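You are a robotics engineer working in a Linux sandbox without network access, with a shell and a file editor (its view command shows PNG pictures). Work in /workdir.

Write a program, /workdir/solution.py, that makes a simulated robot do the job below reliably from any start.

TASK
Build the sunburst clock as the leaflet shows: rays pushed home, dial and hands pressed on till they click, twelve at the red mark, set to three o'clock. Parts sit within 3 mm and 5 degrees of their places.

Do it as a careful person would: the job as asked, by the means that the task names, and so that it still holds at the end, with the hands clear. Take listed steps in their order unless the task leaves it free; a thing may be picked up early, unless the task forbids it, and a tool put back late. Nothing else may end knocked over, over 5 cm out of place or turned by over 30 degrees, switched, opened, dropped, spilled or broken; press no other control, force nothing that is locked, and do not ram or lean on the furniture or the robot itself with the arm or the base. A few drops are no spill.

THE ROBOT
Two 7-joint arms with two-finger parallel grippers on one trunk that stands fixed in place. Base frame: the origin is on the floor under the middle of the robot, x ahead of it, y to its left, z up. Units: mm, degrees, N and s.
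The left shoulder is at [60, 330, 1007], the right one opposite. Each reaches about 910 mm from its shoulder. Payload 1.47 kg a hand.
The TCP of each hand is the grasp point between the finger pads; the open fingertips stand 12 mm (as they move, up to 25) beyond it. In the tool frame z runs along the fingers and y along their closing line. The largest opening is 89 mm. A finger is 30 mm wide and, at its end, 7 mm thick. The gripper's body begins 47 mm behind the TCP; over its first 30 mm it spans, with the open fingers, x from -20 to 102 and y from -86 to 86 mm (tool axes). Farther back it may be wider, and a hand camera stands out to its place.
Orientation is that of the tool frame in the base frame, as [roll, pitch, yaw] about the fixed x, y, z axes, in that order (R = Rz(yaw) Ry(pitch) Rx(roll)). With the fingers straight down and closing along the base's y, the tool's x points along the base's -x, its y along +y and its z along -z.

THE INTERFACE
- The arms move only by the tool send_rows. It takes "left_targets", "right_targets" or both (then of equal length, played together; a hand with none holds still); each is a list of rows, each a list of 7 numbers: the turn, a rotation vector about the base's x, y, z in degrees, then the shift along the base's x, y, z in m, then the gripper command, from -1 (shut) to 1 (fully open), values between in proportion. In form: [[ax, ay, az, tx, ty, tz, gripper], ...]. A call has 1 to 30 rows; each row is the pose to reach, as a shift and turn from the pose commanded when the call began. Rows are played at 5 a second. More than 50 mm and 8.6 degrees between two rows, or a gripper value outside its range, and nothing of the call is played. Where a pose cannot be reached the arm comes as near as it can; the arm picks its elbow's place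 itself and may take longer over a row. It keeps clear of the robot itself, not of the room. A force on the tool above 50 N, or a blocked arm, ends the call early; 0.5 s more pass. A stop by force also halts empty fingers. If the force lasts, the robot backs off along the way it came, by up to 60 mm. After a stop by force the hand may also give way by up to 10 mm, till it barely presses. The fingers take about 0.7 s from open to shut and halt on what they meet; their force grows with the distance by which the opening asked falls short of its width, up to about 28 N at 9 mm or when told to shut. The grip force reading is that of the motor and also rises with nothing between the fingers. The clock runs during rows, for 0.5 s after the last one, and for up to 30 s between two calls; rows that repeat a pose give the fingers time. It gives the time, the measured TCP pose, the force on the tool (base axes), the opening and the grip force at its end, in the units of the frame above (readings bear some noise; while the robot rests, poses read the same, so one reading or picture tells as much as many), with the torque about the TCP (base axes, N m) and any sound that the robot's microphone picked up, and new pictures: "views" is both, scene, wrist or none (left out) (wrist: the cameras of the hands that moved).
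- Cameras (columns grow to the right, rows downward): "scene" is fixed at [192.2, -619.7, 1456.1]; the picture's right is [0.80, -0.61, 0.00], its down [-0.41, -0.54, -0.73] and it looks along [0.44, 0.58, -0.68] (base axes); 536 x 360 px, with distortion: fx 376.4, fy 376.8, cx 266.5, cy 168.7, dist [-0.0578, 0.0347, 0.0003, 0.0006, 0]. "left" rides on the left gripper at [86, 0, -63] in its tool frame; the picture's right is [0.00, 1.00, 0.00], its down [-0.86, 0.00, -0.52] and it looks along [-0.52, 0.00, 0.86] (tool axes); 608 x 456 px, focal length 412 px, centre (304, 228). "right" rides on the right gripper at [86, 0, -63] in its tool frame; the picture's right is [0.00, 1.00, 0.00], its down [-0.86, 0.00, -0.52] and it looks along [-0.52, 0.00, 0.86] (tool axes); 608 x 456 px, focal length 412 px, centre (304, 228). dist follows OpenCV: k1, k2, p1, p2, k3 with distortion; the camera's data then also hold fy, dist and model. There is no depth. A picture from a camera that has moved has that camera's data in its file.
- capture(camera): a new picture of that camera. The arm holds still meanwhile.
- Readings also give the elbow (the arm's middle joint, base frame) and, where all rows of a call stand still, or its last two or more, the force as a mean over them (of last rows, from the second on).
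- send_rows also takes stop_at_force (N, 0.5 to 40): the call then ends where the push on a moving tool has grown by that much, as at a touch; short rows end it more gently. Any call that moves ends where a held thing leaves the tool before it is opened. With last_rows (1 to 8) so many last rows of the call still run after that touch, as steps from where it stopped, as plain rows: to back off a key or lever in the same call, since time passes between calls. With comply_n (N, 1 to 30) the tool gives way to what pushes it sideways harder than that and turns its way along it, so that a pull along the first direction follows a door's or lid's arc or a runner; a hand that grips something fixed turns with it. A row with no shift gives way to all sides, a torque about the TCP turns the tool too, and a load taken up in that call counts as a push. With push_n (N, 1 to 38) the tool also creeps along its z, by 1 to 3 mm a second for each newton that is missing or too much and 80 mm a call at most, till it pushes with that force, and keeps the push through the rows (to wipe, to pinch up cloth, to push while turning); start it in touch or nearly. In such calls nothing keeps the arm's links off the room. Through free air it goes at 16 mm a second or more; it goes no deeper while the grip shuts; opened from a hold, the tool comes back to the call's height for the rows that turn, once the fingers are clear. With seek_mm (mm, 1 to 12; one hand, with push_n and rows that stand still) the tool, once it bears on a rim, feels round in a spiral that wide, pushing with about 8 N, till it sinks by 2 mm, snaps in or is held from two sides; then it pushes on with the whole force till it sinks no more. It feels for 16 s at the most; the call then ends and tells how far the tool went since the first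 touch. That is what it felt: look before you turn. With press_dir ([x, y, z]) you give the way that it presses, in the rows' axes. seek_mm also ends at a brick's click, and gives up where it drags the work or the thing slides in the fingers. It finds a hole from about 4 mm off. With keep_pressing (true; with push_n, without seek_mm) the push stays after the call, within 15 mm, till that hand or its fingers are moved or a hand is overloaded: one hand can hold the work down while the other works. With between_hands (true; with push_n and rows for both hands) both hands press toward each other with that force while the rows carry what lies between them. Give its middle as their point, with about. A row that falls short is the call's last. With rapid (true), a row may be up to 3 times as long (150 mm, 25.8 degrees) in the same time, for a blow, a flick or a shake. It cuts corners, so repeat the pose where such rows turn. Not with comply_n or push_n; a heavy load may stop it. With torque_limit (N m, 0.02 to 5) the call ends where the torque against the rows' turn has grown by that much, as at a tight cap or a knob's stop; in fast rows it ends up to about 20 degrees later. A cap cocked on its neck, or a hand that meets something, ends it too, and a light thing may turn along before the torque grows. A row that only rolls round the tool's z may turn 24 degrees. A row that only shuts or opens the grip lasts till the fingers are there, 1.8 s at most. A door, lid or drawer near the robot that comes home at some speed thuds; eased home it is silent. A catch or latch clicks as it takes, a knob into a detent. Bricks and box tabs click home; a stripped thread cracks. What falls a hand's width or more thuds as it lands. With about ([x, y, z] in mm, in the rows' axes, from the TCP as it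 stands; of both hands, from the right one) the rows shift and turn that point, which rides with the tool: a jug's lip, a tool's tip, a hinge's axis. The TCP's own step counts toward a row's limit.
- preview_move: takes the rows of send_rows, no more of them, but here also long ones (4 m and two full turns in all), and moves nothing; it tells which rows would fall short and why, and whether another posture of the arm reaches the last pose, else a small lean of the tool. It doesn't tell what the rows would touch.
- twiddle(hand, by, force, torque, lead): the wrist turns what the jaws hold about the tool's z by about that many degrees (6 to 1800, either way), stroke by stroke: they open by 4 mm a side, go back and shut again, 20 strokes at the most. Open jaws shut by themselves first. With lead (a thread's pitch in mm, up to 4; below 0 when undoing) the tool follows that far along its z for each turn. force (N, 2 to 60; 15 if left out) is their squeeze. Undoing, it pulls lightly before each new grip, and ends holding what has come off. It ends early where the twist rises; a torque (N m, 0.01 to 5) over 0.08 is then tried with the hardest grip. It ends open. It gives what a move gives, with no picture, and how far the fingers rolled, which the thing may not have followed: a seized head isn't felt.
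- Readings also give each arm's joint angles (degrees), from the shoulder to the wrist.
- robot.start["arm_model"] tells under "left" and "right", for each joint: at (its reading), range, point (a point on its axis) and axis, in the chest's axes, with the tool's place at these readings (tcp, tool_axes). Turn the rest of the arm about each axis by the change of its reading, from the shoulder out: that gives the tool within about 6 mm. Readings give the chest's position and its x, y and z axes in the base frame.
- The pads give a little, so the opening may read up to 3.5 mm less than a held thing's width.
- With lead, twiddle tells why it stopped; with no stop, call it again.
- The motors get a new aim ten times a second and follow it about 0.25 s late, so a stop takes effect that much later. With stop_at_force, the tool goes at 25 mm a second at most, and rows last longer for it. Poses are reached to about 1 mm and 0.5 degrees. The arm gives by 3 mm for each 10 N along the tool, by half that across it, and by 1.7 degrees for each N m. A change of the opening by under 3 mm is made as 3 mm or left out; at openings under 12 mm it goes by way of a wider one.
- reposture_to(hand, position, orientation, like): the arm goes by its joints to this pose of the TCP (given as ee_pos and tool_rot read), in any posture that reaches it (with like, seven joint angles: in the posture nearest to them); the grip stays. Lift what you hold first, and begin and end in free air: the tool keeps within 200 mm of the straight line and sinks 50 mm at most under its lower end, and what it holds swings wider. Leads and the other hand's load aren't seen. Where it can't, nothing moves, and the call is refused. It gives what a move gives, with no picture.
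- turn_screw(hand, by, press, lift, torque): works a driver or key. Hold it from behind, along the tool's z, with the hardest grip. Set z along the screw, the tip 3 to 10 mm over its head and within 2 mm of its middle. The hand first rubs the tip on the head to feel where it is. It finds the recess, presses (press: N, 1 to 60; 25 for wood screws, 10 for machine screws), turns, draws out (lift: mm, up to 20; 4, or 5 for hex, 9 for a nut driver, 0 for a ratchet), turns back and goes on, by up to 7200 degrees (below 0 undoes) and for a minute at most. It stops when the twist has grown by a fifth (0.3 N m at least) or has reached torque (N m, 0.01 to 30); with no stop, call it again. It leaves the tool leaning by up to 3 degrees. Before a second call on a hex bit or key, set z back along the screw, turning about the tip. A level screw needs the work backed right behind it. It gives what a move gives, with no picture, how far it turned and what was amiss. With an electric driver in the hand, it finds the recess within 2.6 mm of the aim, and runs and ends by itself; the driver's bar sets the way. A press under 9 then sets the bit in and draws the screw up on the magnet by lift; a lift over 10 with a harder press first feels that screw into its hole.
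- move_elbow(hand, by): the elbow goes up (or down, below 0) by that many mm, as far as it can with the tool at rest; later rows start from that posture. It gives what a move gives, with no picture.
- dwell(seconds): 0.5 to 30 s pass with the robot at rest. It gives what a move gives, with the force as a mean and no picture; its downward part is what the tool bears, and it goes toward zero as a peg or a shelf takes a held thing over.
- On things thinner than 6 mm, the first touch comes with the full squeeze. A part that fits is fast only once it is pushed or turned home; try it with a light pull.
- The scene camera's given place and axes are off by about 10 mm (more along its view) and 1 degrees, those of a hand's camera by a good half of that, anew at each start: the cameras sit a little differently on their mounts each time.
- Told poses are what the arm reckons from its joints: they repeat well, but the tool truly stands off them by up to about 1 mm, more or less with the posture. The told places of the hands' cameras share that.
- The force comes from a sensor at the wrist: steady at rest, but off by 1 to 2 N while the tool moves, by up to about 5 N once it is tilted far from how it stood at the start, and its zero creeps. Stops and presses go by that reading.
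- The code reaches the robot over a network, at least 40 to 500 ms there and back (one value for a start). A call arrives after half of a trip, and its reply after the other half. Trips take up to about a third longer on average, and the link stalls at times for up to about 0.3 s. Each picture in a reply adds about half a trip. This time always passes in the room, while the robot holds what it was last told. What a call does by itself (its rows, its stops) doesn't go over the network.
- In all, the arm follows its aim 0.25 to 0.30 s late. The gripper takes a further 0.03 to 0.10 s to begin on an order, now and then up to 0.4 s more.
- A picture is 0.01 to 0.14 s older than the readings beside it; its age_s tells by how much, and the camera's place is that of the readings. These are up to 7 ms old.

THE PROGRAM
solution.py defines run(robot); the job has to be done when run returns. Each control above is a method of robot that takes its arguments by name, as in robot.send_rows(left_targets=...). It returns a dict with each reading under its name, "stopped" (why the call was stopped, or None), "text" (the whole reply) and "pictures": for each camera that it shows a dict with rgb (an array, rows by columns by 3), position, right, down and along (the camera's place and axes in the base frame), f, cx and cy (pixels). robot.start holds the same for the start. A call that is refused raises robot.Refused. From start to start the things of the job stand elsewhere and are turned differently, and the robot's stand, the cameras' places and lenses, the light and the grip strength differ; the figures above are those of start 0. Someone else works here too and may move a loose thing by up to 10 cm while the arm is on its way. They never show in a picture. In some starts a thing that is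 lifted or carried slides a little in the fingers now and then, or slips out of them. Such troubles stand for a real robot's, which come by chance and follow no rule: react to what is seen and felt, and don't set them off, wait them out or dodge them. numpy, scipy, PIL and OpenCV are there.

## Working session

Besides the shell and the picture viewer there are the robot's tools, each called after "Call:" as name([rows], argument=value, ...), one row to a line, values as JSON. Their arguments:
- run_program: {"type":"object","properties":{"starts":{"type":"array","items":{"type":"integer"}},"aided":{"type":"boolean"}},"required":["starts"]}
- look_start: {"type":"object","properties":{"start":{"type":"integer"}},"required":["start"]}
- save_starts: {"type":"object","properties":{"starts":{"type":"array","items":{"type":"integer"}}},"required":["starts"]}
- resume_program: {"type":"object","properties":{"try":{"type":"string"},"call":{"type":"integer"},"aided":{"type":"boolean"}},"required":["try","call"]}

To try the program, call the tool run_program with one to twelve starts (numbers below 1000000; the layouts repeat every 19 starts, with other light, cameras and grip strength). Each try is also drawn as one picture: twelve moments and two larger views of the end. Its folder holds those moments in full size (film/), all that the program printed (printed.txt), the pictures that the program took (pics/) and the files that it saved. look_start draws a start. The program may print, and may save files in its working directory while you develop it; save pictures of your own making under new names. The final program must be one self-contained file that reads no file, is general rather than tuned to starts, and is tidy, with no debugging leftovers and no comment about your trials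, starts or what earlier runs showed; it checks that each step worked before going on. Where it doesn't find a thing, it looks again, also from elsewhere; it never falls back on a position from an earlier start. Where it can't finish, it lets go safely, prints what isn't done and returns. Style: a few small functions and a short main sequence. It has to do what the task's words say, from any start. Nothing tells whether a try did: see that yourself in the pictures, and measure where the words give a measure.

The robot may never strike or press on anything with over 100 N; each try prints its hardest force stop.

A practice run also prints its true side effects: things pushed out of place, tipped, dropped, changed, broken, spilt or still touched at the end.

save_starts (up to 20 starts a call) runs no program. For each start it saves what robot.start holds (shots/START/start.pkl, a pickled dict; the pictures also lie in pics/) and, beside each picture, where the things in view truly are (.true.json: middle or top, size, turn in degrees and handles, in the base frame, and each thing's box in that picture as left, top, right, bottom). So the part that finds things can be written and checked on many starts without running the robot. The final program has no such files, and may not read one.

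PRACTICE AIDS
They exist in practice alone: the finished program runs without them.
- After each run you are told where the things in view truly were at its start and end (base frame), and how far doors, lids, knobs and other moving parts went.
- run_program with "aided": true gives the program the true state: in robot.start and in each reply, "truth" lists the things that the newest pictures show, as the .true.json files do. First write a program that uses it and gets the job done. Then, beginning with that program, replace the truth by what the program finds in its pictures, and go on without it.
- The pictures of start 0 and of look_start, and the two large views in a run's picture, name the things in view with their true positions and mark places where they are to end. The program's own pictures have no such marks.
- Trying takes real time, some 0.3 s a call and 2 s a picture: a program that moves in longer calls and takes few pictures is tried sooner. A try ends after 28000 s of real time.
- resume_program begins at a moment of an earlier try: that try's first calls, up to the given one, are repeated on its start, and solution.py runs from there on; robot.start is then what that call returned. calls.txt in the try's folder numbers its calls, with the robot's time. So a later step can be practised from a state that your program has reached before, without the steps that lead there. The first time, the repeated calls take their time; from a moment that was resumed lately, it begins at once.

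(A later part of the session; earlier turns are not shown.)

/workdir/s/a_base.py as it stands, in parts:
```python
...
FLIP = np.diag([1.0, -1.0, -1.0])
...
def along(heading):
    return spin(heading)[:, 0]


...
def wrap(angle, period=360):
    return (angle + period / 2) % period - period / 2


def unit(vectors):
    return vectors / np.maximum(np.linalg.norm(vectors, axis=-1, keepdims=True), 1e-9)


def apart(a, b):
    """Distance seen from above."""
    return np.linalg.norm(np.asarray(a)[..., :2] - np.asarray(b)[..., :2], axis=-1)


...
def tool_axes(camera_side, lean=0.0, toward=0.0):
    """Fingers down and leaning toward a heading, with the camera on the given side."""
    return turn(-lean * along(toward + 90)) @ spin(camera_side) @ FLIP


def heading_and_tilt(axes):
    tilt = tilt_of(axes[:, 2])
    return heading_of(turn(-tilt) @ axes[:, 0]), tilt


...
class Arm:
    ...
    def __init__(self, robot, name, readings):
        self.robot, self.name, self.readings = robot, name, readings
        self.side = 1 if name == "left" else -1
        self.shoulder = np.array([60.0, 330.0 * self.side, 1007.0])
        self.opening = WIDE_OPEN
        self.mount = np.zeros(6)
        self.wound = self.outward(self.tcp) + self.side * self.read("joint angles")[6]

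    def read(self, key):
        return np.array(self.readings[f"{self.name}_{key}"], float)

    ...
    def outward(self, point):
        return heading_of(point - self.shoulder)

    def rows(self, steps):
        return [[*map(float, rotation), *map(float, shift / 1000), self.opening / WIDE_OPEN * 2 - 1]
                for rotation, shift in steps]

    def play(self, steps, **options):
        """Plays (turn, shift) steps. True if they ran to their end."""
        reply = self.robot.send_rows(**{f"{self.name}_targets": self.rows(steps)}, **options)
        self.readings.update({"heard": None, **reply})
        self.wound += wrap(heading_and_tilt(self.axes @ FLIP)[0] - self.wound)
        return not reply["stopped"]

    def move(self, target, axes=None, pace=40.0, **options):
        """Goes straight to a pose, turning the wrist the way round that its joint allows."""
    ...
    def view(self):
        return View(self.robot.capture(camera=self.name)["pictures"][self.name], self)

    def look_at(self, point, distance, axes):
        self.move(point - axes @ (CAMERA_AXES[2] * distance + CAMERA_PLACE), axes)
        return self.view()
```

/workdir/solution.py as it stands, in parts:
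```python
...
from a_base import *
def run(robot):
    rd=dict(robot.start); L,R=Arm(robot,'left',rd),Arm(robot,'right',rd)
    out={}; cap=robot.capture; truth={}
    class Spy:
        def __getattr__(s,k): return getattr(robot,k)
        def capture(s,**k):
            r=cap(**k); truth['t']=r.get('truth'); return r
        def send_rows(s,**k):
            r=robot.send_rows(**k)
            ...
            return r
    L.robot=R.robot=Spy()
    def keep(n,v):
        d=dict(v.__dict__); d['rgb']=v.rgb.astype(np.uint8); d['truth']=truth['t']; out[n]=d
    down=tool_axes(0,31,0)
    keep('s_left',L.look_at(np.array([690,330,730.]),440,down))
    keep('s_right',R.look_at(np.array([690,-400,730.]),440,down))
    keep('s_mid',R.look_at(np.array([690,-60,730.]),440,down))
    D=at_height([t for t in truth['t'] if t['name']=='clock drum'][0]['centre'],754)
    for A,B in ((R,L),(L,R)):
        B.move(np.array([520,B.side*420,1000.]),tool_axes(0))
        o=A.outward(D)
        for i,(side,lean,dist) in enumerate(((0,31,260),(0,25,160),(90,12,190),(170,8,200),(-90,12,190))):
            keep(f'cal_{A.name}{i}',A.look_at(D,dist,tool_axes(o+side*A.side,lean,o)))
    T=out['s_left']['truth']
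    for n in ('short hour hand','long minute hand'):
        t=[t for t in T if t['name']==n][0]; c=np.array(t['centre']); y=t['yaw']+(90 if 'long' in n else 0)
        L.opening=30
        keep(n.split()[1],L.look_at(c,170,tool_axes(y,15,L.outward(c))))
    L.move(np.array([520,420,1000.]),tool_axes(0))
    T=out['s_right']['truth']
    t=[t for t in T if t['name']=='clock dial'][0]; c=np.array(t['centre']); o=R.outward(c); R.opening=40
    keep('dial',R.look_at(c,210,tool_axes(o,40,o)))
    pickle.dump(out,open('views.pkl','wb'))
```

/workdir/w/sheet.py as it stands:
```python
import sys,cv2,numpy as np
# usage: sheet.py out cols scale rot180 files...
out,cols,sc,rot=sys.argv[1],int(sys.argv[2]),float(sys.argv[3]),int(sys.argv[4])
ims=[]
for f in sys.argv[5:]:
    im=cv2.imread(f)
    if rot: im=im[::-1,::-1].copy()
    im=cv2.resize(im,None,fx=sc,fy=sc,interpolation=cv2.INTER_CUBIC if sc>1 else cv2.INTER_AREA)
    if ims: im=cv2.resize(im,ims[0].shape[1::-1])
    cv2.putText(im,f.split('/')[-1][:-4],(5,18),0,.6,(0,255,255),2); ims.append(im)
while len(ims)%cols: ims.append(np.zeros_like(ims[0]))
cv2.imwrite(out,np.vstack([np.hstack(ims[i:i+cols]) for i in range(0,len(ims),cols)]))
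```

Call:
run_program(starts=[22,23,24,25,26,27], aided=true)

```text
start 22: the program crashed; ended at 6 s after 4 calls; force stops 0; side effects: none; picture: runs/015_start22/film.png
truly, at the start (base frame, mm): clock drum middle [708.0, -60.0, 756.0], turned -171.0 degrees; walnut ray middle [613.0, 214.0, 752.0], turned -93.0 degrees; brass rod middle [590.0, -424.0, 750.0], turned -90.0 degrees; walnut ray middle [659.0, 212.0, 752.0], turned -93.0 degrees; brass rod middle [625.0, -424.0, 750.0], turned -90.0 degrees; walnut ray middle [705.0, 209.0, 752.0], turned -93.0 degrees; brass rod middle [660.0, -424.0, 750.0], turned -90.0 degrees; walnut ray middle [751.0, 207.0, 752.0], turned -93.0 degrees; brass rod middle [605.0, -543.0, 737.0], turned -161.0 degrees; walnut ray middle [797.0, 205.0, 752.0], turned -93.0 degrees; brass rod middle [551.0, -376.0, 737.0], turned 85.0 degrees; walnut ray middle [843.0, 202.0, 752.0], turned -93.0 degrees; brass rod middle [726.0, -536.0, 737.0], turned -2.0 degrees; clock dial middle [885.0, -453.0, 755.0], turned 108.0 degrees; short hour hand middle [679.0, 315.0, 742.0], turned -3.0 degrees; long minute hand middle [798.0, 309.0, 743.0], turned -93.0 degrees
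truly, at the end (base frame, mm): clock drum middle [708.0, -60.0, 756.0], turned -171.0 degrees; walnut ray middle [613.0, 214.0, 752.0], turned -93.0 degrees; brass rod middle [590.0, -424.0, 750.0], turned -90.0 degrees; walnut ray middle [659.0, 212.0, 752.0], turned -93.0 degrees; brass rod middle [625.0, -424.0, 750.0], turned -90.0 degrees; walnut ray middle [705.0, 209.0, 752.0], turned -93.0 degrees; brass rod middle [660.0, -424.0, 750.0], turned -90.0 degrees; walnut ray middle [751.0, 207.0, 752.0], turned -93.0 degrees; brass rod middle [605.0, -543.0, 737.0], turned -161.0 degrees; walnut ray middle [797.0, 205.0, 752.0], turned -93.0 degrees; brass rod middle [551.0, -376.0, 737.0], turned 85.0 degrees; walnut ray middle [843.0, 202.0, 752.0], turned -93.0 degrees; brass rod middle [726.0, -536.0, 737.0], turned -2.0 degrees; clock dial middle [885.0, -453.0, 755.0], turned 108.0 degrees; short hour hand middle [679.0, 315.0, 742.0], turned -3.0 degrees; long minute hand middle [798.0, 309.0, 743.0], turned -93.0 degrees
Traceback (most recent call last):
  File "solution.py", line 21, in run
    keep('s_right',R.look_at(np.array([690,-400,730.]),440,down))
                   ~~~~~~~~~^^^^^^^^^^^^^^^^^^^^^^^^^^^^^^^^^^^^
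  File "/workdir/s/a_base.py", line 183, in look_at
    self.move(point - axes @ (CAMERA_AXES[2] * distance + CAMERA_PLACE), axes)
    ~~~~~~~~~^^^^^^^^^^^^^^^^^^^^^^^^^^^^^^^^^^^^^^^^^^^^^^^^^^^^^^^^^^^^^^^^^
  File "/workdir/s/a_base.py", line 169, in move
    if not self.play(steps, **options):
           ~~~~~~~~~^^^^^^^^^^^^^^^^^^
  File "/workdir/s/a_base.py", line 150, in play
    reply = self.robot.send_rows(**{f"{self.name}_targets": self.rows(steps)}, **options)
  File "solution.py", line 12, in send_rows
    r=robot.send_rows(**k)
Refused: row 1 steps farther than a row can; nothing moved

start 23: the program crashed; ended at 0 s after 1 calls; force stops 0; side effects: none; picture: runs/015_start23/film.png
truly, at the start (base frame, mm): clock drum middle [701.0, -39.0, 756.0], turned 151.0 degrees; walnut ray middle [565.0, 260.0, 752.0], turned -97.0 degrees; brass rod middle [537.0, -395.0, 750.0], turned -88.0 degrees; walnut ray middle [610.0, 254.0, 752.0], turned -97.0 degrees; brass rod middle [572.0, -394.0, 750.0], turned -88.0 degrees; walnut ray middle [656.0, 248.0, 752.0], turned -97.0 degrees; brass rod middle [683.0, -284.0, 737.0], turned 4.0 degrees; walnut ray middle [702.0, 243.0, 752.0], turned -97.0 degrees; brass rod middle [642.0, -392.0, 750.0], turned -88.0 degrees; walnut ray middle [747.0, 237.0, 752.0], turned -97.0 degrees; brass rod middle [841.0, -285.0, 737.0], turned 1.0 degrees; walnut ray middle [793.0, 231.0, 752.0], turned -97.0 degrees; brass rod middle [504.0, -461.0, 737.0], turned 87.0 degrees; clock dial middle [858.0, -468.0, 747.0], turned 54.0 degrees; short hour hand middle [638.0, 356.0, 742.0], turned -7.0 degrees; long minute hand middle [756.0, 340.0, 743.0], turned -97.0 degrees
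truly, at the end (base frame, mm): clock drum middle [701.0, -39.0, 756.0], turned 151.0 degrees; walnut ray middle [565.0, 260.0, 752.0], turned -97.0 degrees; brass rod middle [537.0, -395.0, 750.0], turned -88.0 degrees; walnut ray middle [610.0, 254.0, 752.0], turned -97.0 degrees; brass rod middle [572.0, -394.0, 750.0], turned -88.0 degrees; walnut ray middle [656.0, 248.0, 752.0], turned -97.0 degrees; brass rod middle [683.0, -284.0, 737.0], turned 4.0 degrees; walnut ray middle [702.0, 243.0, 752.0], turned -97.0 degrees; brass rod middle [642.0, -392.0, 750.0], turned -88.0 degrees; walnut ray middle [747.0, 237.0, 752.0], turned -97.0 degrees; brass rod middle [841.0, -285.0, 737.0], turned 1.0 degrees; walnut ray middle [793.0, 231.0, 752.0], turned -97.0 degrees; brass rod middle [504.0, -461.0, 737.0], turned 87.0 degrees; clock dial middle [858.0, -468.0, 747.0], turned 54.0 degrees; short hour hand middle [638.0, 356.0, 742.0], turned -7.0 degrees; long minute hand middle [756.0, 340.0, 743.0], turned -97.0 degrees
Traceback (most recent call last):
  File "solution.py", line 20, in run
    keep('s_left',L.look_at(np.array([690,330,730.]),440,down))
                  ~~~~~~~~~^^^^^^^^^^^^^^^^^^^^^^^^^^^^^^^^^^^
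  File "/workdir/s/a_base.py", line 183, in look_at
    self.move(point - axes @ (CAMERA_AXES[2] * distance + CAMERA_PLACE), axes)
    ~~~~~~~~~^^^^^^^^^^^^^^^^^^^^^^^^^^^^^^^^^^^^^^^^^^^^^^^^^^^^^^^^^^^^^^^^^
  File "/workdir/s/a_base.py", line 169, in move
    if not self.play(steps, **options):
           ~~~~~~~~~^^^^^^^^^^^^^^^^^^
  File "/workdir/s/a_base.py", line 150, in play
    reply = self.robot.send_rows(**{f"{self.name}_targets": self.rows(steps)}, **options)
  File "solution.py", line 12, in send_rows
    r=robot.send_rows(**k)
Refused: row 1 steps farther than a row can; nothing moved

start 24: the program crashed; ended at 0 s after 1 calls; force stops 0; side effects: none; picture: runs/015_start24/film.png
truly, at the start (base frame, mm): clock drum middle [723.0, -159.0, 756.0], turned 117.0 degrees; walnut ray middle [560.0, 228.0, 752.0], turned -99.0 degrees; brass rod middle [541.0, -400.0, 750.0], turned -96.0 degrees; walnut ray middle [605.0, 220.0, 752.0], turned -99.0 degrees; brass rod middle [576.0, -404.0, 750.0], turned -96.0 degrees; walnut ray middle [651.0, 213.0, 752.0], turned -99.0 degrees; brass rod middle [611.0, -408.0, 750.0], turned -96.0 degrees; walnut ray middle [696.0, 205.0, 752.0], turned -99.0 degrees; brass rod middle [645.0, -412.0, 750.0], turned -96.0 degrees; walnut ray middle [742.0, 198.0, 752.0], turned -99.0 degrees; brass rod middle [595.0, -510.0, 737.0], turned 163.0 degrees; walnut ray middle [787.0, 190.0, 752.0], turned -99.0 degrees; brass rod middle [715.0, -420.0, 750.0], turned -96.0 degrees; clock dial middle [830.0, -503.0, 749.0], turned 2.0 degrees; short hour hand middle [637.0, 320.0, 742.0], turned -9.0 degrees; long minute hand middle [754.0, 301.0, 743.0], turned -99.0 degrees
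truly, at the end (base frame, mm): clock drum middle [723.0, -159.0, 756.0], turned 117.0 degrees; walnut ray middle [560.0, 228.0, 752.0], turned -99.0 degrees; brass rod middle [541.0, -400.0, 750.0], turned -96.0 degrees; walnut ray middle [605.0, 220.0, 752.0], turned -99.0 degrees; brass rod middle [576.0, -404.0, 750.0], turned -96.0 degrees; walnut ray middle [651.0, 213.0, 752.0], turned -99.0 degrees; brass rod middle [611.0, -408.0, 750.0], turned -96.0 degrees; walnut ray middle [696.0, 205.0, 752.0], turned -99.0 degrees; brass rod middle [645.0, -412.0, 750.0], turned -96.0 degrees; walnut ray middle [742.0, 198.0, 752.0], turned -99.0 degrees; brass rod middle [595.0, -510.0, 737.0], turned 163.0 degrees; walnut ray middle [787.0, 190.0, 752.0], turned -99.0 degrees; brass rod middle [715.0, -420.0, 750.0], turned -96.0 degrees; clock dial middle [830.0, -503.0, 749.0], turned 2.0 degrees; short hour hand middle [637.0, 320.0, 742.0], turned -9.0 degrees; long minute hand middle [754.0, 301.0, 743.0], turned -99.0 degrees
Traceback (most recent call last):
  File "solution.py", line 20, in run
    keep('s_left',L.look_at(np.array([690,330,730.]),440,down))
                  ~~~~~~~~~^^^^^^^^^^^^^^^^^^^^^^^^^^^^^^^^^^^
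  File "/workdir/s/a_base.py", line 183, in look_at
    self.move(point - axes @ (CAMERA_AXES[2] * distance + CAMERA_PLACE), axes)
    ~~~~~~~~~^^^^^^^^^^^^^^^^^^^^^^^^^^^^^^^^^^^^^^^^^^^^^^^^^^^^^^^^^^^^^^^^^
  File "/workdir/s/a_base.py", line 169, in move
    if not self.play(steps, **options):
           ~~~~~~~~~^^^^^^^^^^^^^^^^^^
  File "/workdir/s/a_base.py", line 150, in play
    reply = self.robot.send_rows(**{f"{self.name}_targets": self.rows(steps)}, **options)
  File "solution.py", line 12, in send_rows
    r=robot.send_rows(**k)
Refused: row 1 steps farther than a row can; nothing moved

start 25: the program crashed; ended at 7 s after 4 calls; force stops 0; side effects: none; picture: runs/015_start25/film.png
truly, at the start (base frame, mm): clock drum middle [687.0, -113.0, 756.0], turned -2.0 degrees; walnut ray middle [567.0, 282.0, 752.0], turned -95.0 degrees; brass rod middle [534.0, -376.0, 750.0], turned -86.0 degrees; walnut ray middle [613.0, 278.0, 752.0], turned -95.0 degrees; brass rod middle [569.0, -373.0, 750.0], turned -86.0 degrees; walnut ray middle [659.0, 274.0, 752.0], turned -95.0 degrees; brass rod middle [604.0, -371.0, 750.0], turned -86.0 degrees; walnut ray middle [705.0, 270.0, 752.0], turned -95.0 degrees; brass rod middle [639.0, -368.0, 750.0], turned -86.0 degrees; walnut ray middle [751.0, 267.0, 752.0], turned -95.0 degrees; brass rod middle [674.0, -366.0, 750.0], turned -86.0 degrees; walnut ray middle [797.0, 263.0, 752.0], turned -95.0 degrees; brass rod middle [709.0, -363.0, 750.0], turned -86.0 degrees; clock dial middle [859.0, -400.0, 750.0], turned -62.0 degrees; short hour hand middle [636.0, 381.0, 742.0], turned -5.0 degrees; long minute hand middle [755.0, 371.0, 743.0], turned -95.0 degrees
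truly, at the end (base frame, mm): clock drum middle [687.0, -113.0, 756.0], turned -2.0 degrees; walnut ray middle [567.0, 282.0, 752.0], turned -95.0 degrees; brass rod middle [534.0, -376.0, 750.0], turned -86.0 degrees; walnut ray middle [613.0, 278.0, 752.0], turned -95.0 degrees; brass rod middle [569.0, -373.0, 750.0], turned -86.0 degrees; walnut ray middle [659.0, 274.0, 752.0], turned -95.0 degrees; brass rod middle [604.0, -371.0, 750.0], turned -86.0 degrees; walnut ray middle [705.0, 270.0, 752.0], turned -95.0 degrees; brass rod middle [639.0, -368.0, 750.0], turned -86.0 degrees; walnut ray middle [751.0, 267.0, 752.0], turned -95.0 degrees; brass rod middle [674.0, -366.0, 750.0], turned -86.0 degrees; walnut ray middle [797.0, 263.0, 752.0], turned -95.0 degrees; brass rod middle [709.0, -363.0, 750.0], turned -86.0 degrees; clock dial middle [859.0, -400.0, 750.0], turned -62.0 degrees; short hour hand middle [636.0, 381.0, 742.0], turned -5.0 degrees; long minute hand middle [755.0, 371.0, 743.0], turned -95.0 degrees
Traceback (most recent call last):
  File "solution.py", line 21, in run
    keep('s_right',R.look_at(np.array([690,-400,730.]),440,down))
                   ~~~~~~~~~^^^^^^^^^^^^^^^^^^^^^^^^^^^^^^^^^^^^
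  File "/workdir/s/a_base.py", line 183, in look_at
    self.move(point - axes @ (CAMERA_AXES[2] * distance + CAMERA_PLACE), axes)
    ~~~~~~~~~^^^^^^^^^^^^^^^^^^^^^^^^^^^^^^^^^^^^^^^^^^^^^^^^^^^^^^^^^^^^^^^^^
  File "/workdir/s/a_base.py", line 169, in move
    if not self.play(steps, **options):
           ~~~~~~~~~^^^^^^^^^^^^^^^^^^
  File "/workdir/s/a_base.py", line 150, in play
    reply = self.robot.send_rows(**{f"{self.name}_targets": self.rows(steps)}, **options)
  File "solution.py", line 12, in send_rows
    r=robot.send_rows(**k)
Refused: row 1 steps farther than a row can; nothing moved

start 26: the program crashed; ended at 0 s after 1 calls; force stops 0; side effects: none; picture: runs/015_start26/film.png
truly, at the start (base frame, mm): clock drum middle [688.0, 72.0, 756.0], turned -153.0 degrees; walnut ray middle [566.0, 344.0, 752.0], turned -95.0 degrees; brass rod middle [537.0, -282.0, 750.0], turned -92.0 degrees; walnut ray middle [612.0, 340.0, 752.0], turned -95.0 degrees; brass rod middle [572.0, -283.0, 750.0], turned -92.0 degrees; walnut ray middle [658.0, 335.0, 752.0], turned -95.0 degrees; brass rod middle [607.0, -284.0, 750.0], turned -92.0 degrees; walnut ray middle [704.0, 331.0, 752.0], turned -95.0 degrees; brass rod middle [642.0, -285.0, 750.0], turned -92.0 degrees; walnut ray middle [749.0, 326.0, 752.0], turned -95.0 degrees; brass rod middle [677.0, -286.0, 750.0], turned -92.0 degrees; walnut ray middle [795.0, 322.0, 752.0], turned -95.0 degrees; brass rod middle [712.0, -287.0, 750.0], turned -92.0 degrees; clock dial middle [856.0, -291.0, 751.0], turned 98.0 degrees; short hour hand middle [636.0, 442.0, 742.0], turned -5.0 degrees; long minute hand middle [755.0, 430.0, 743.0], turned -95.0 degrees
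truly, at the end (base frame, mm): clock drum middle [688.0, 72.0, 756.0], turned -153.0 degrees; walnut ray middle [566.0, 344.0, 752.0], turned -95.0 degrees; brass rod middle [537.0, -282.0, 750.0], turned -92.0 degrees; walnut ray middle [612.0, 340.0, 752.0], turned -95.0 degrees; brass rod middle [572.0, -283.0, 750.0], turned -92.0 degrees; walnut ray middle [658.0, 335.0, 752.0], turned -95.0 degrees; brass rod middle [607.0, -284.0, 750.0], turned -92.0 degrees; walnut ray middle [704.0, 331.0, 752.0], turned -95.0 degrees; brass rod middle [642.0, -285.0, 750.0], turned -92.0 degrees; walnut ray middle [749.0, 326.0, 752.0], turned -95.0 degrees; brass rod middle [677.0, -286.0, 750.0], turned -92.0 degrees; walnut ray middle [795.0, 322.0, 752.0], turned -95.0 degrees; brass rod middle [712.0, -287.0, 750.0], turned -92.0 degrees; clock dial middle [856.0, -291.0, 751.0], turned 98.0 degrees; short hour hand middle [636.0, 442.0, 742.0], turned -5.0 degrees; long minute hand middle [755.0, 430.0, 743.0], turned -95.0 degrees
Traceback (most recent call last):
  File "solution.py", line 20, in run
    keep('s_left',L.look_at(np.array([690,330,730.]),440,down))
                  ~~~~~~~~~^^^^^^^^^^^^^^^^^^^^^^^^^^^^^^^^^^^
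  File "/workdir/s/a_base.py", line 183, in look_at
    self.move(point - axes @ (CAMERA_AXES[2] * distance + CAMERA_PLACE), axes)
    ~~~~~~~~~^^^^^^^^^^^^^^^^^^^^^^^^^^^^^^^^^^^^^^^^^^^^^^^^^^^^^^^^^^^^^^^^^
  File "/workdir/s/a_base.py", line 169, in move
    if not self.play(steps, **options):
           ~~~~~~~~~^^^^^^^^^^^^^^^^^^
  File "/workdir/s/a_base.py", line 150, in play
    reply = self.robot.send_rows(**{f"{self.name}_targets": self.rows(steps)}, **options)
  File "solution.py", line 12, in send_rows
    r=robot.send_rows(**k)
Refused: row 1 steps farther than a row can; nothing moved

start 27: the program crashed; ended at 0 s after 1 calls; force stops 0; side effects: none; picture: runs/015_start27/film.png
truly, at the start (base frame, mm): clock drum middle [617.0, 5.0, 756.0], turned 51.0 degrees; walnut ray middle [570.0, 320.0, 752.0], turned -92.0 degrees; brass rod middle [540.0, -270.0, 750.0], turned -91.0 degrees; walnut ray middle [616.0, 319.0, 752.0], turned -92.0 degrees; brass rod middle [575.0, -271.0, 750.0], turned -91.0 degrees; walnut ray middle [662.0, 317.0, 752.0], turned -92.0 degrees; brass rod middle [629.0, -367.0, 743.0], turned 77.0 degrees; walnut ray middle [708.0, 315.0, 752.0], turned -92.0 degrees; brass rod middle [672.0, -148.0, 737.0], turned -177.0 degrees; walnut ray middle [754.0, 314.0, 752.0], turned -92.0 degrees; brass rod middle [865.0, -169.0, 737.0], turned -24.0 degrees; walnut ray middle [800.0, 312.0, 752.0], turned -92.0 degrees; brass rod middle [715.0, -274.0, 750.0], turned -91.0 degrees; clock dial middle [829.0, -347.0, 749.0], turned -144.0 degrees; short hour hand middle [634.0, 422.0, 742.0], turned -2.0 degrees; long minute hand middle [753.0, 418.0, 743.0], turned -92.0 degrees
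truly, at the end (base frame, mm): clock drum middle [617.0, 5.0, 756.0], turned 51.0 degrees; walnut ray middle [570.0, 320.0, 752.0], turned -92.0 degrees; brass rod middle [540.0, -270.0, 750.0], turned -91.0 degrees; walnut ray middle [616.0, 319.0, 752.0], turned -92.0 degrees; brass rod middle [575.0, -271.0, 750.0], turned -91.0 degrees; walnut ray middle [662.0, 317.0, 752.0], turned -92.0 degrees; brass rod middle [629.0, -367.0, 743.0], turned 77.0 degrees; walnut ray middle [708.0, 315.0, 752.0], turned -92.0 degrees; brass rod middle [672.0, -148.0, 737.0], turned -177.0 degrees; walnut ray middle [754.0, 314.0, 752.0], turned -92.0 degrees; brass rod middle [865.0, -169.0, 737.0], turned -24.0 degrees; walnut ray middle [800.0, 312.0, 752.0], turned -92.0 degrees; brass rod middle [715.0, -274.0, 750.0], turned -91.0 degrees; clock dial middle [829.0, -347.0, 749.0], turned -144.0 degrees; short hour hand middle [634.0, 422.0, 742.0], turned -2.0 degrees; long minute hand middle [753.0, 418.0, 743.0], turned -92.0 degrees
Traceback (most recent call last):
  File "solution.py", line 20, in run
    keep('s_left',L.look_at(np.array([690,330,730.]),440,down))
                  ~~~~~~~~~^^^^^^^^^^^^^^^^^^^^^^^^^^^^^^^^^^^
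  File "/workdir/s/a_base.py", line 183, in look_at
    self.move(point - axes @ (CAMERA_AXES[2] * distance + CAMERA_PLACE), axes)
    ~~~~~~~~~^^^^^^^^^^^^^^^^^^^^^^^^^^^^^^^^^^^^^^^^^^^^^^^^^^^^^^^^^^^^^^^^^
  File "/workdir/s/a_base.py", line 169, in move
    if not self.play(steps, **options):
           ~~~~~~~~~^^^^^^^^^^^^^^^^^^
  File "/workdir/s/a_base.py", line 150, in play
    reply = self.robot.send_rows(**{f"{self.name}_targets": self.rows(steps)}, **options)
  File "solution.py", line 12, in send_rows
    r=robot.send_rows(**k)
Refused: row 1 steps farther than a row can; nothing moved
```

```bash
cd /workdir; ls runs | tail -3
```

```text
015_start25
015_start26
015_start27
```

```bash
cd /workdir; python3 - <<'E'
s=open('s/a_base.py').read()
s=s.replace('''self.read("joint angles")[6]

''','''self.read("joint angles")[6]
        self.track_heading()

''')
s=s.replace('''        self.wound += wrap(heading_and_tilt(self.axes @ FLIP)[0] - self.wound)
''','''        self.track_heading()
''')
s=s.replace('''    def rows(self''','''    def track_heading(self):
        """Keeps the camera's side as an angle that counts whole turns."""
        self.wound += wrap(heading_and_tilt(self.axes @ FLIP)[0] - self.wound)

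    def rows(self''')
open('s/a_base.py','w').write(s)
E
rm -rf runs/014* runs/015*
```

```text
(no output)
```

Call:
run_program(starts=[27], aided=true)

```text
start 27: the program ran to its end; ended at 76 s after 39 calls; force stops 0; side effects: none; picture: runs/016_start27/film.png
truly, at the start (base frame, mm): clock drum middle [617.0, 5.0, 756.0], turned 51.0 degrees; walnut ray middle [570.0, 320.0, 752.0], turned -92.0 degrees; brass rod middle [540.0, -270.0, 750.0], turned -91.0 degrees; walnut ray middle [616.0, 319.0, 752.0], turned -92.0 degrees; brass rod middle [575.0, -271.0, 750.0], turned -91.0 degrees; walnut ray middle [662.0, 317.0, 752.0], turned -92.0 degrees; brass rod middle [629.0, -367.0, 743.0], turned 77.0 degrees; walnut ray middle [708.0, 315.0, 752.0], turned -92.0 degrees; brass rod middle [672.0, -148.0, 737.0], turned -177.0 degrees; walnut ray middle [754.0, 314.0, 752.0], turned -92.0 degrees; brass rod middle [865.0, -169.0, 737.0], turned -24.0 degrees; walnut ray middle [800.0, 312.0, 752.0], turned -92.0 degrees; brass rod middle [715.0, -274.0, 750.0], turned -91.0 degrees; clock dial middle [829.0, -347.0, 749.0], turned -144.0 degrees; short hour hand middle [634.0, 422.0, 742.0], turned -2.0 degrees; long minute hand middle [753.0, 418.0, 743.0], turned -92.0 degrees
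truly, at the end (base frame, mm): clock drum middle [617.0, 5.0, 756.0], turned 51.0 degrees; walnut ray middle [570.0, 320.0, 752.0], turned -92.0 degrees; brass rod middle [540.0, -270.0, 750.0], turned -91.0 degrees; walnut ray middle [616.0, 319.0, 752.0], turned -92.0 degrees; brass rod middle [575.0, -271.0, 750.0], turned -91.0 degrees; walnut ray middle [662.0, 317.0, 752.0], turned -92.0 degrees; brass rod middle [629.0, -367.0, 743.0], turned 77.0 degrees; walnut ray middle [708.0, 315.0, 752.0], turned -92.0 degrees; walnut ray middle [754.0, 314.0, 752.0], turned -92.0 degrees; brass rod middle [865.0, -169.0, 737.0], turned -24.0 degrees; walnut ray middle [800.0, 312.0, 752.0], turned -92.0 degrees; brass rod middle [715.0, -274.0, 750.0], turned -91.0 degrees; clock dial middle [829.0, -347.0, 749.0], turned -144.0 degrees; short hour hand middle [634.0, 422.0, 742.0], turned -2.0 degrees; long minute hand middle [753.0, 418.0, 743.0], turned -92.0 degrees; rod rest middle [700.0, -280.0, 741.0], turned -91.0 degrees
```

```bash
cd /workdir; ls runs | tail -3; ls runs/*start27/pics | head -50
```

```text
012_start0
013_start0
016_start27
000_left.json
000_left.png
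000_right.json
000_right.png
000_scene.json
000_scene.png
004_left.json
004_left.png
008_right.json
008_right.png
010_right.json
010_right.png
014_right.json
014_right.png
016_right.json
016_right.png
019_right.json
019_right.png
021_right.json
021_right.png
025_right.json
025_right.png
029_left.json
029_left.png
032_left.json
032_left.png
034_left.json
034_left.png
037_left.json
037_left.png
041_left.json
041_left.png
043_left.json
043_left.png
046_left.json
046_left.png
049_right.json
049_right.png
```

```bash
cd /workdir; python3 w/sheet.py w/a.png 4 0.75 0 $(ls runs/016_start27/pics/*.png | grep -v 000_)
```

```text
(no output)
```

View /workdir/w/a.png

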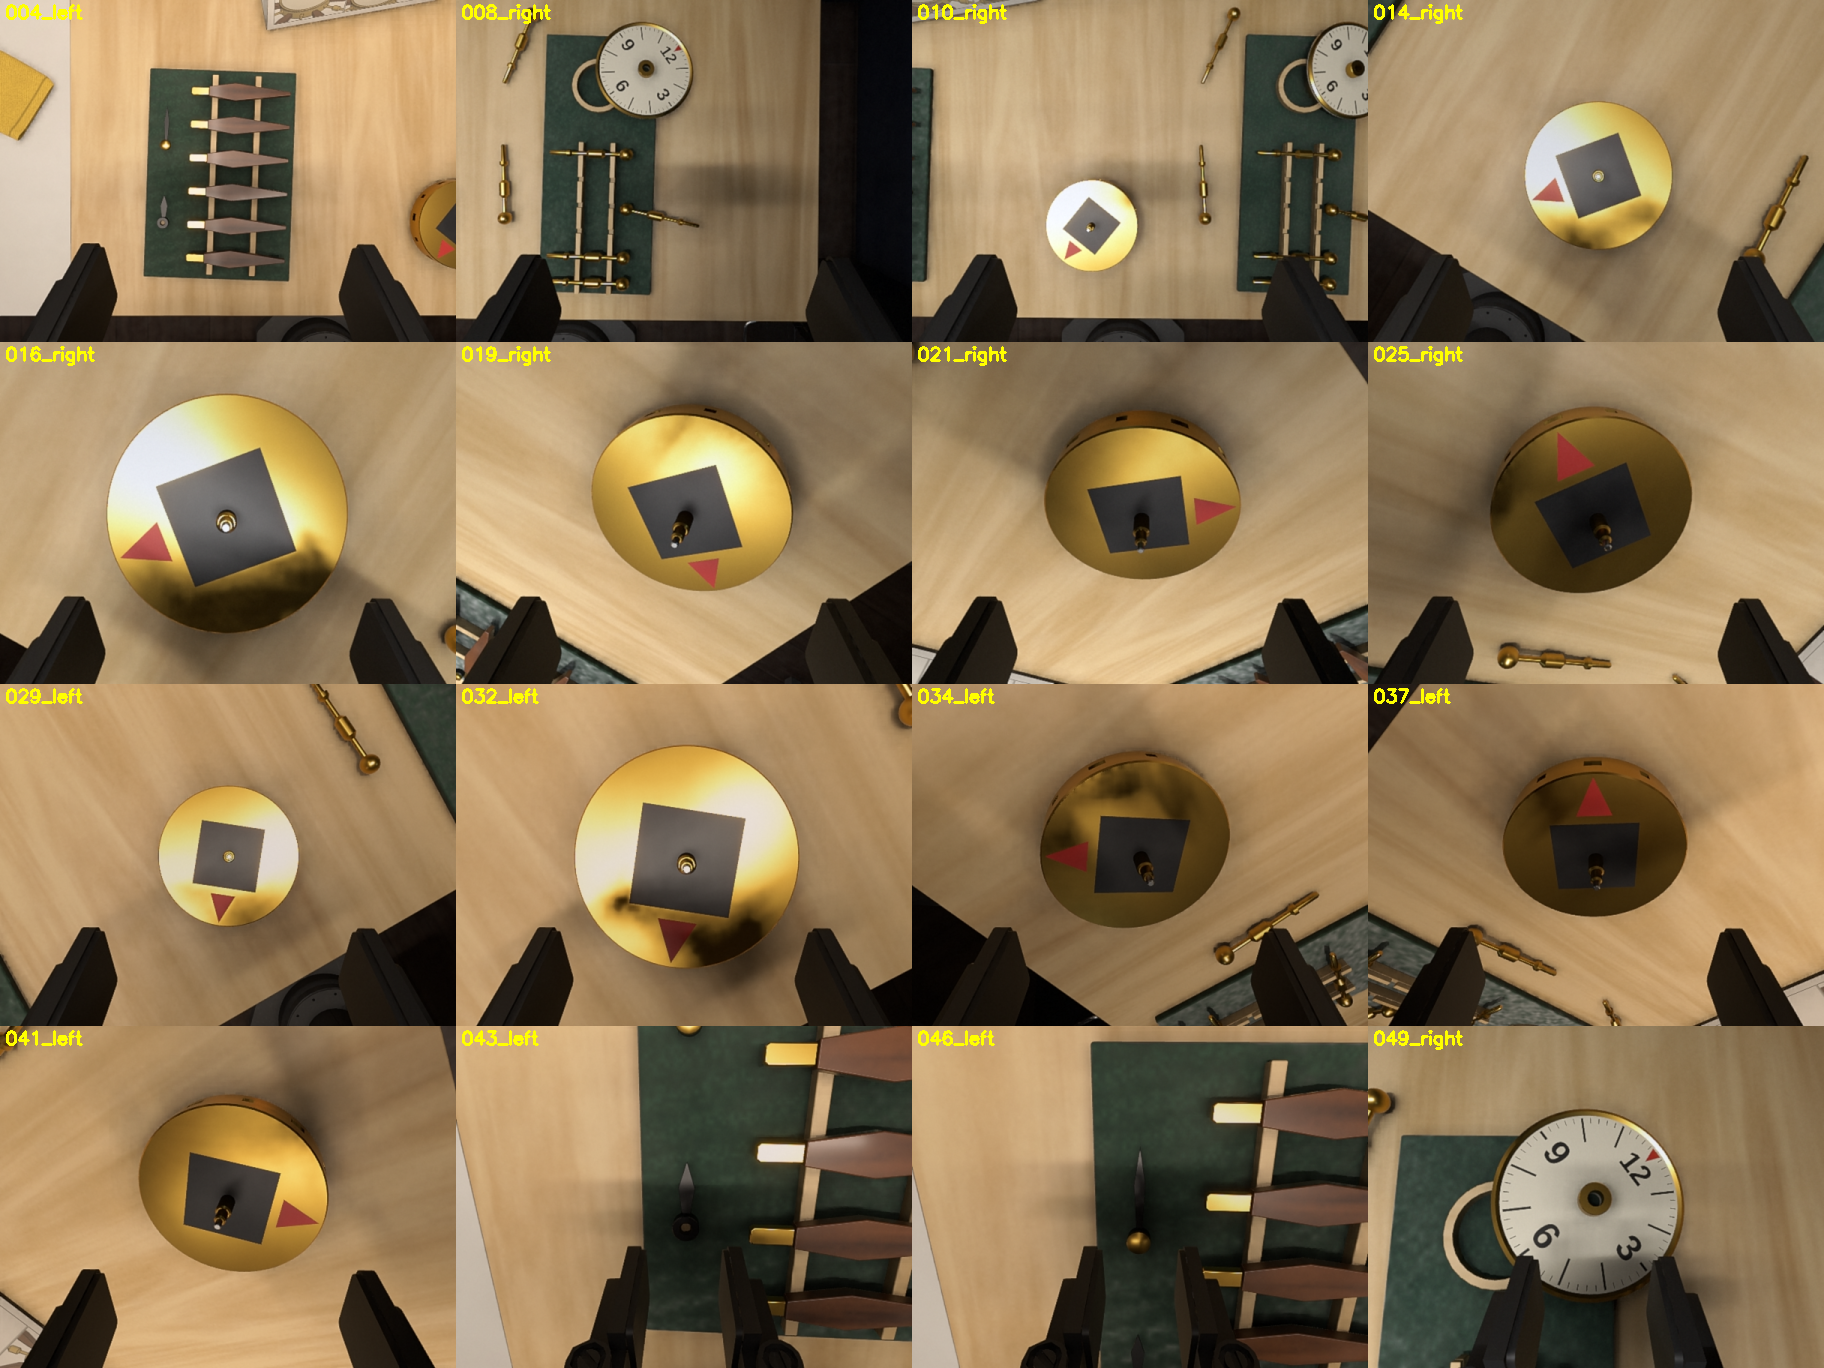

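```bash
cd /workdir; python3 - <<'E'
s=open('solution.py').read()
a=s.index("    keep('s_left'"); b=s.index("    D=at_height")
s=s[:a]+'''    keep('s_left',L.look_at(np.array([685,260,730.]),470,down))
    L.move(np.array([520,420,1000.]),tool_axes(0))
    keep('s_right',R.look_at(np.array([685,-470,730.]),470,down))
    keep('s_right2',R.look_at(np.array([685,-245,730.]),470,down))
    keep('s_mid',R.look_at(np.array([685,-20,730.]),470,down))
'''+s[b:]
s=s.replace("    pickle.dump",'''    rods={tuple(t['centre']):t for n in ('s_right','s_right2','s_mid') for t in out[n]['truth'] if t['name']=='brass rod'}
    rods=sorted(rods.values(),key=lambda t:(t['tilt']==0,-t['centre'][0])); rods=[t for t in rods if t['tilt']]+[t for t in rods if not t['tilt']][:1]
    R.opening=24
    for i,t in enumerate(rods):
        ax=along(t['yaw']); c=np.array(t['centre'])+ax*6; A=plan(R,c,ax)
        for j,hh in enumerate((100,35)):
            ok=R.move(c-A[:,2]*(21+hh),A); keep(f'rod{i}_{j}',R.view())
            if not ok: print('short',t,R.tcp,R.readings['right_joint angles'])
        R.move(R.tcp+[-20,0,60])
    R.move(np.array([520,-420,1000.]),tool_axes(0))
    t=max([t for t in out['s_left']['truth'] if t['name']=='walnut ray'],key=lambda t:t['centre'][0]); L.opening=36
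    ax=along(t['yaw']); c=np.array(t['centre'])-ax*8; A=plan(L,c,ax)
    for j,hh in enumerate((100,35)):
        ok=L.move(c-A[:,2]*(21+hh),A); keep(f'ray_{j}',L.view())
        if not ok: print('short',t,L.tcp,L.readings['left_joint angles'])
    pickle.dump''')
s=s.replace("def run(",'''def plan(arm,point,axis):
    o=arm.outward(point); opts=[]
    for lean in range(0,46,2):
        for off in range(-75,76,15):
            z=tool_axes(0,lean,o+off)[:,2]
            if np.interp(np.degrees(np.arcsin(z@along(o))),[0,20,30,40,50],[715,795,825,850,868])<apart(point,arm.shoulder): continue
            y=unit(np.cross(z,axis)); x=np.cross(y,z)
            if x[2]<-.3: x,y=-x,-y
            opts.append((lean+2*np.degrees(np.arcsin(abs(y[2]))),np.c_[x,y,z]))
    return min(opts,key=lambda o:o[0])[1]
def run(''')
open('solution.py','w').write(s)
E
```

```text
(no output)
```

Call:
run_program(starts=[46], aided=true)

```text
start 46: the program ran to its end; ended at 124 s after 70 calls; force stops 0; side effects: none; picture: runs/017_start46/film.png
truly, at the start (base frame, mm): clock drum middle [617.0, 5.0, 756.0], turned 51.0 degrees; walnut ray middle [570.0, 320.0, 752.0], turned -92.0 degrees; brass rod middle [540.0, -270.0, 750.0], turned -91.0 degrees; walnut ray middle [616.0, 319.0, 752.0], turned -92.0 degrees; brass rod middle [575.0, -271.0, 750.0], turned -91.0 degrees; walnut ray middle [662.0, 317.0, 752.0], turned -92.0 degrees; brass rod middle [629.0, -367.0, 743.0], turned 77.0 degrees; walnut ray middle [708.0, 316.0, 752.0], turned -92.0 degrees; brass rod middle [672.0, -148.0, 737.0], turned -177.0 degrees; walnut ray middle [754.0, 314.0, 752.0], turned -92.0 degrees; brass rod middle [865.0, -168.0, 737.0], turned -24.0 degrees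; walnut ray middle [800.0, 312.0, 752.0], turned -92.0 degrees; brass rod middle [715.0, -274.0, 750.0], turned -91.0 degrees; clock dial middle [830.0, -347.0, 749.0], turned -144.0 degrees; short hour hand middle [634.0, 422.0, 742.0], turned -2.0 degrees; long minute hand middle [753.0, 418.0, 743.0], turned -92.0 degrees
truly, at the end (base frame, mm): clock drum middle [611.0, -45.0, 756.0], turned 51.0 degrees; walnut ray middle [570.0, 320.0, 752.0], turned -92.0 degrees; brass rod middle [540.0, -270.0, 750.0], turned -91.0 degrees; walnut ray middle [616.0, 319.0, 752.0], turned -92.0 degrees; brass rod middle [575.0, -271.0, 750.0], turned -91.0 degrees; walnut ray middle [662.0, 317.0, 752.0], turned -92.0 degrees; brass rod middle [629.0, -367.0, 743.0], turned 77.0 degrees; walnut ray middle [708.0, 316.0, 752.0], turned -92.0 degrees; brass rod middle [672.0, -148.0, 737.0], turned -177.0 degrees; walnut ray middle [754.0, 314.0, 752.0], turned -92.0 degrees; brass rod middle [865.0, -168.0, 737.0], turned -24.0 degrees; walnut ray middle [800.0, 312.0, 752.0], turned -92.0 degrees; brass rod middle [715.0, -274.0, 750.0], turned -91.0 degrees; clock dial middle [830.0, -347.0, 749.0], turned -144.0 degrees; short hour hand middle [634.0, 422.0, 742.0], turned -2.0 degrees; long minute hand middle [753.0, 418.0, 743.0], turned -92.0 degrees
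```

```bash
cd /workdir; python3 w/sheet.py w/a.png 4 0.7 0 $(ls runs/017*/pics/*.png | grep -v 000_ | sed -n '1,4p;18,30p')
```

```text
(no output)
```

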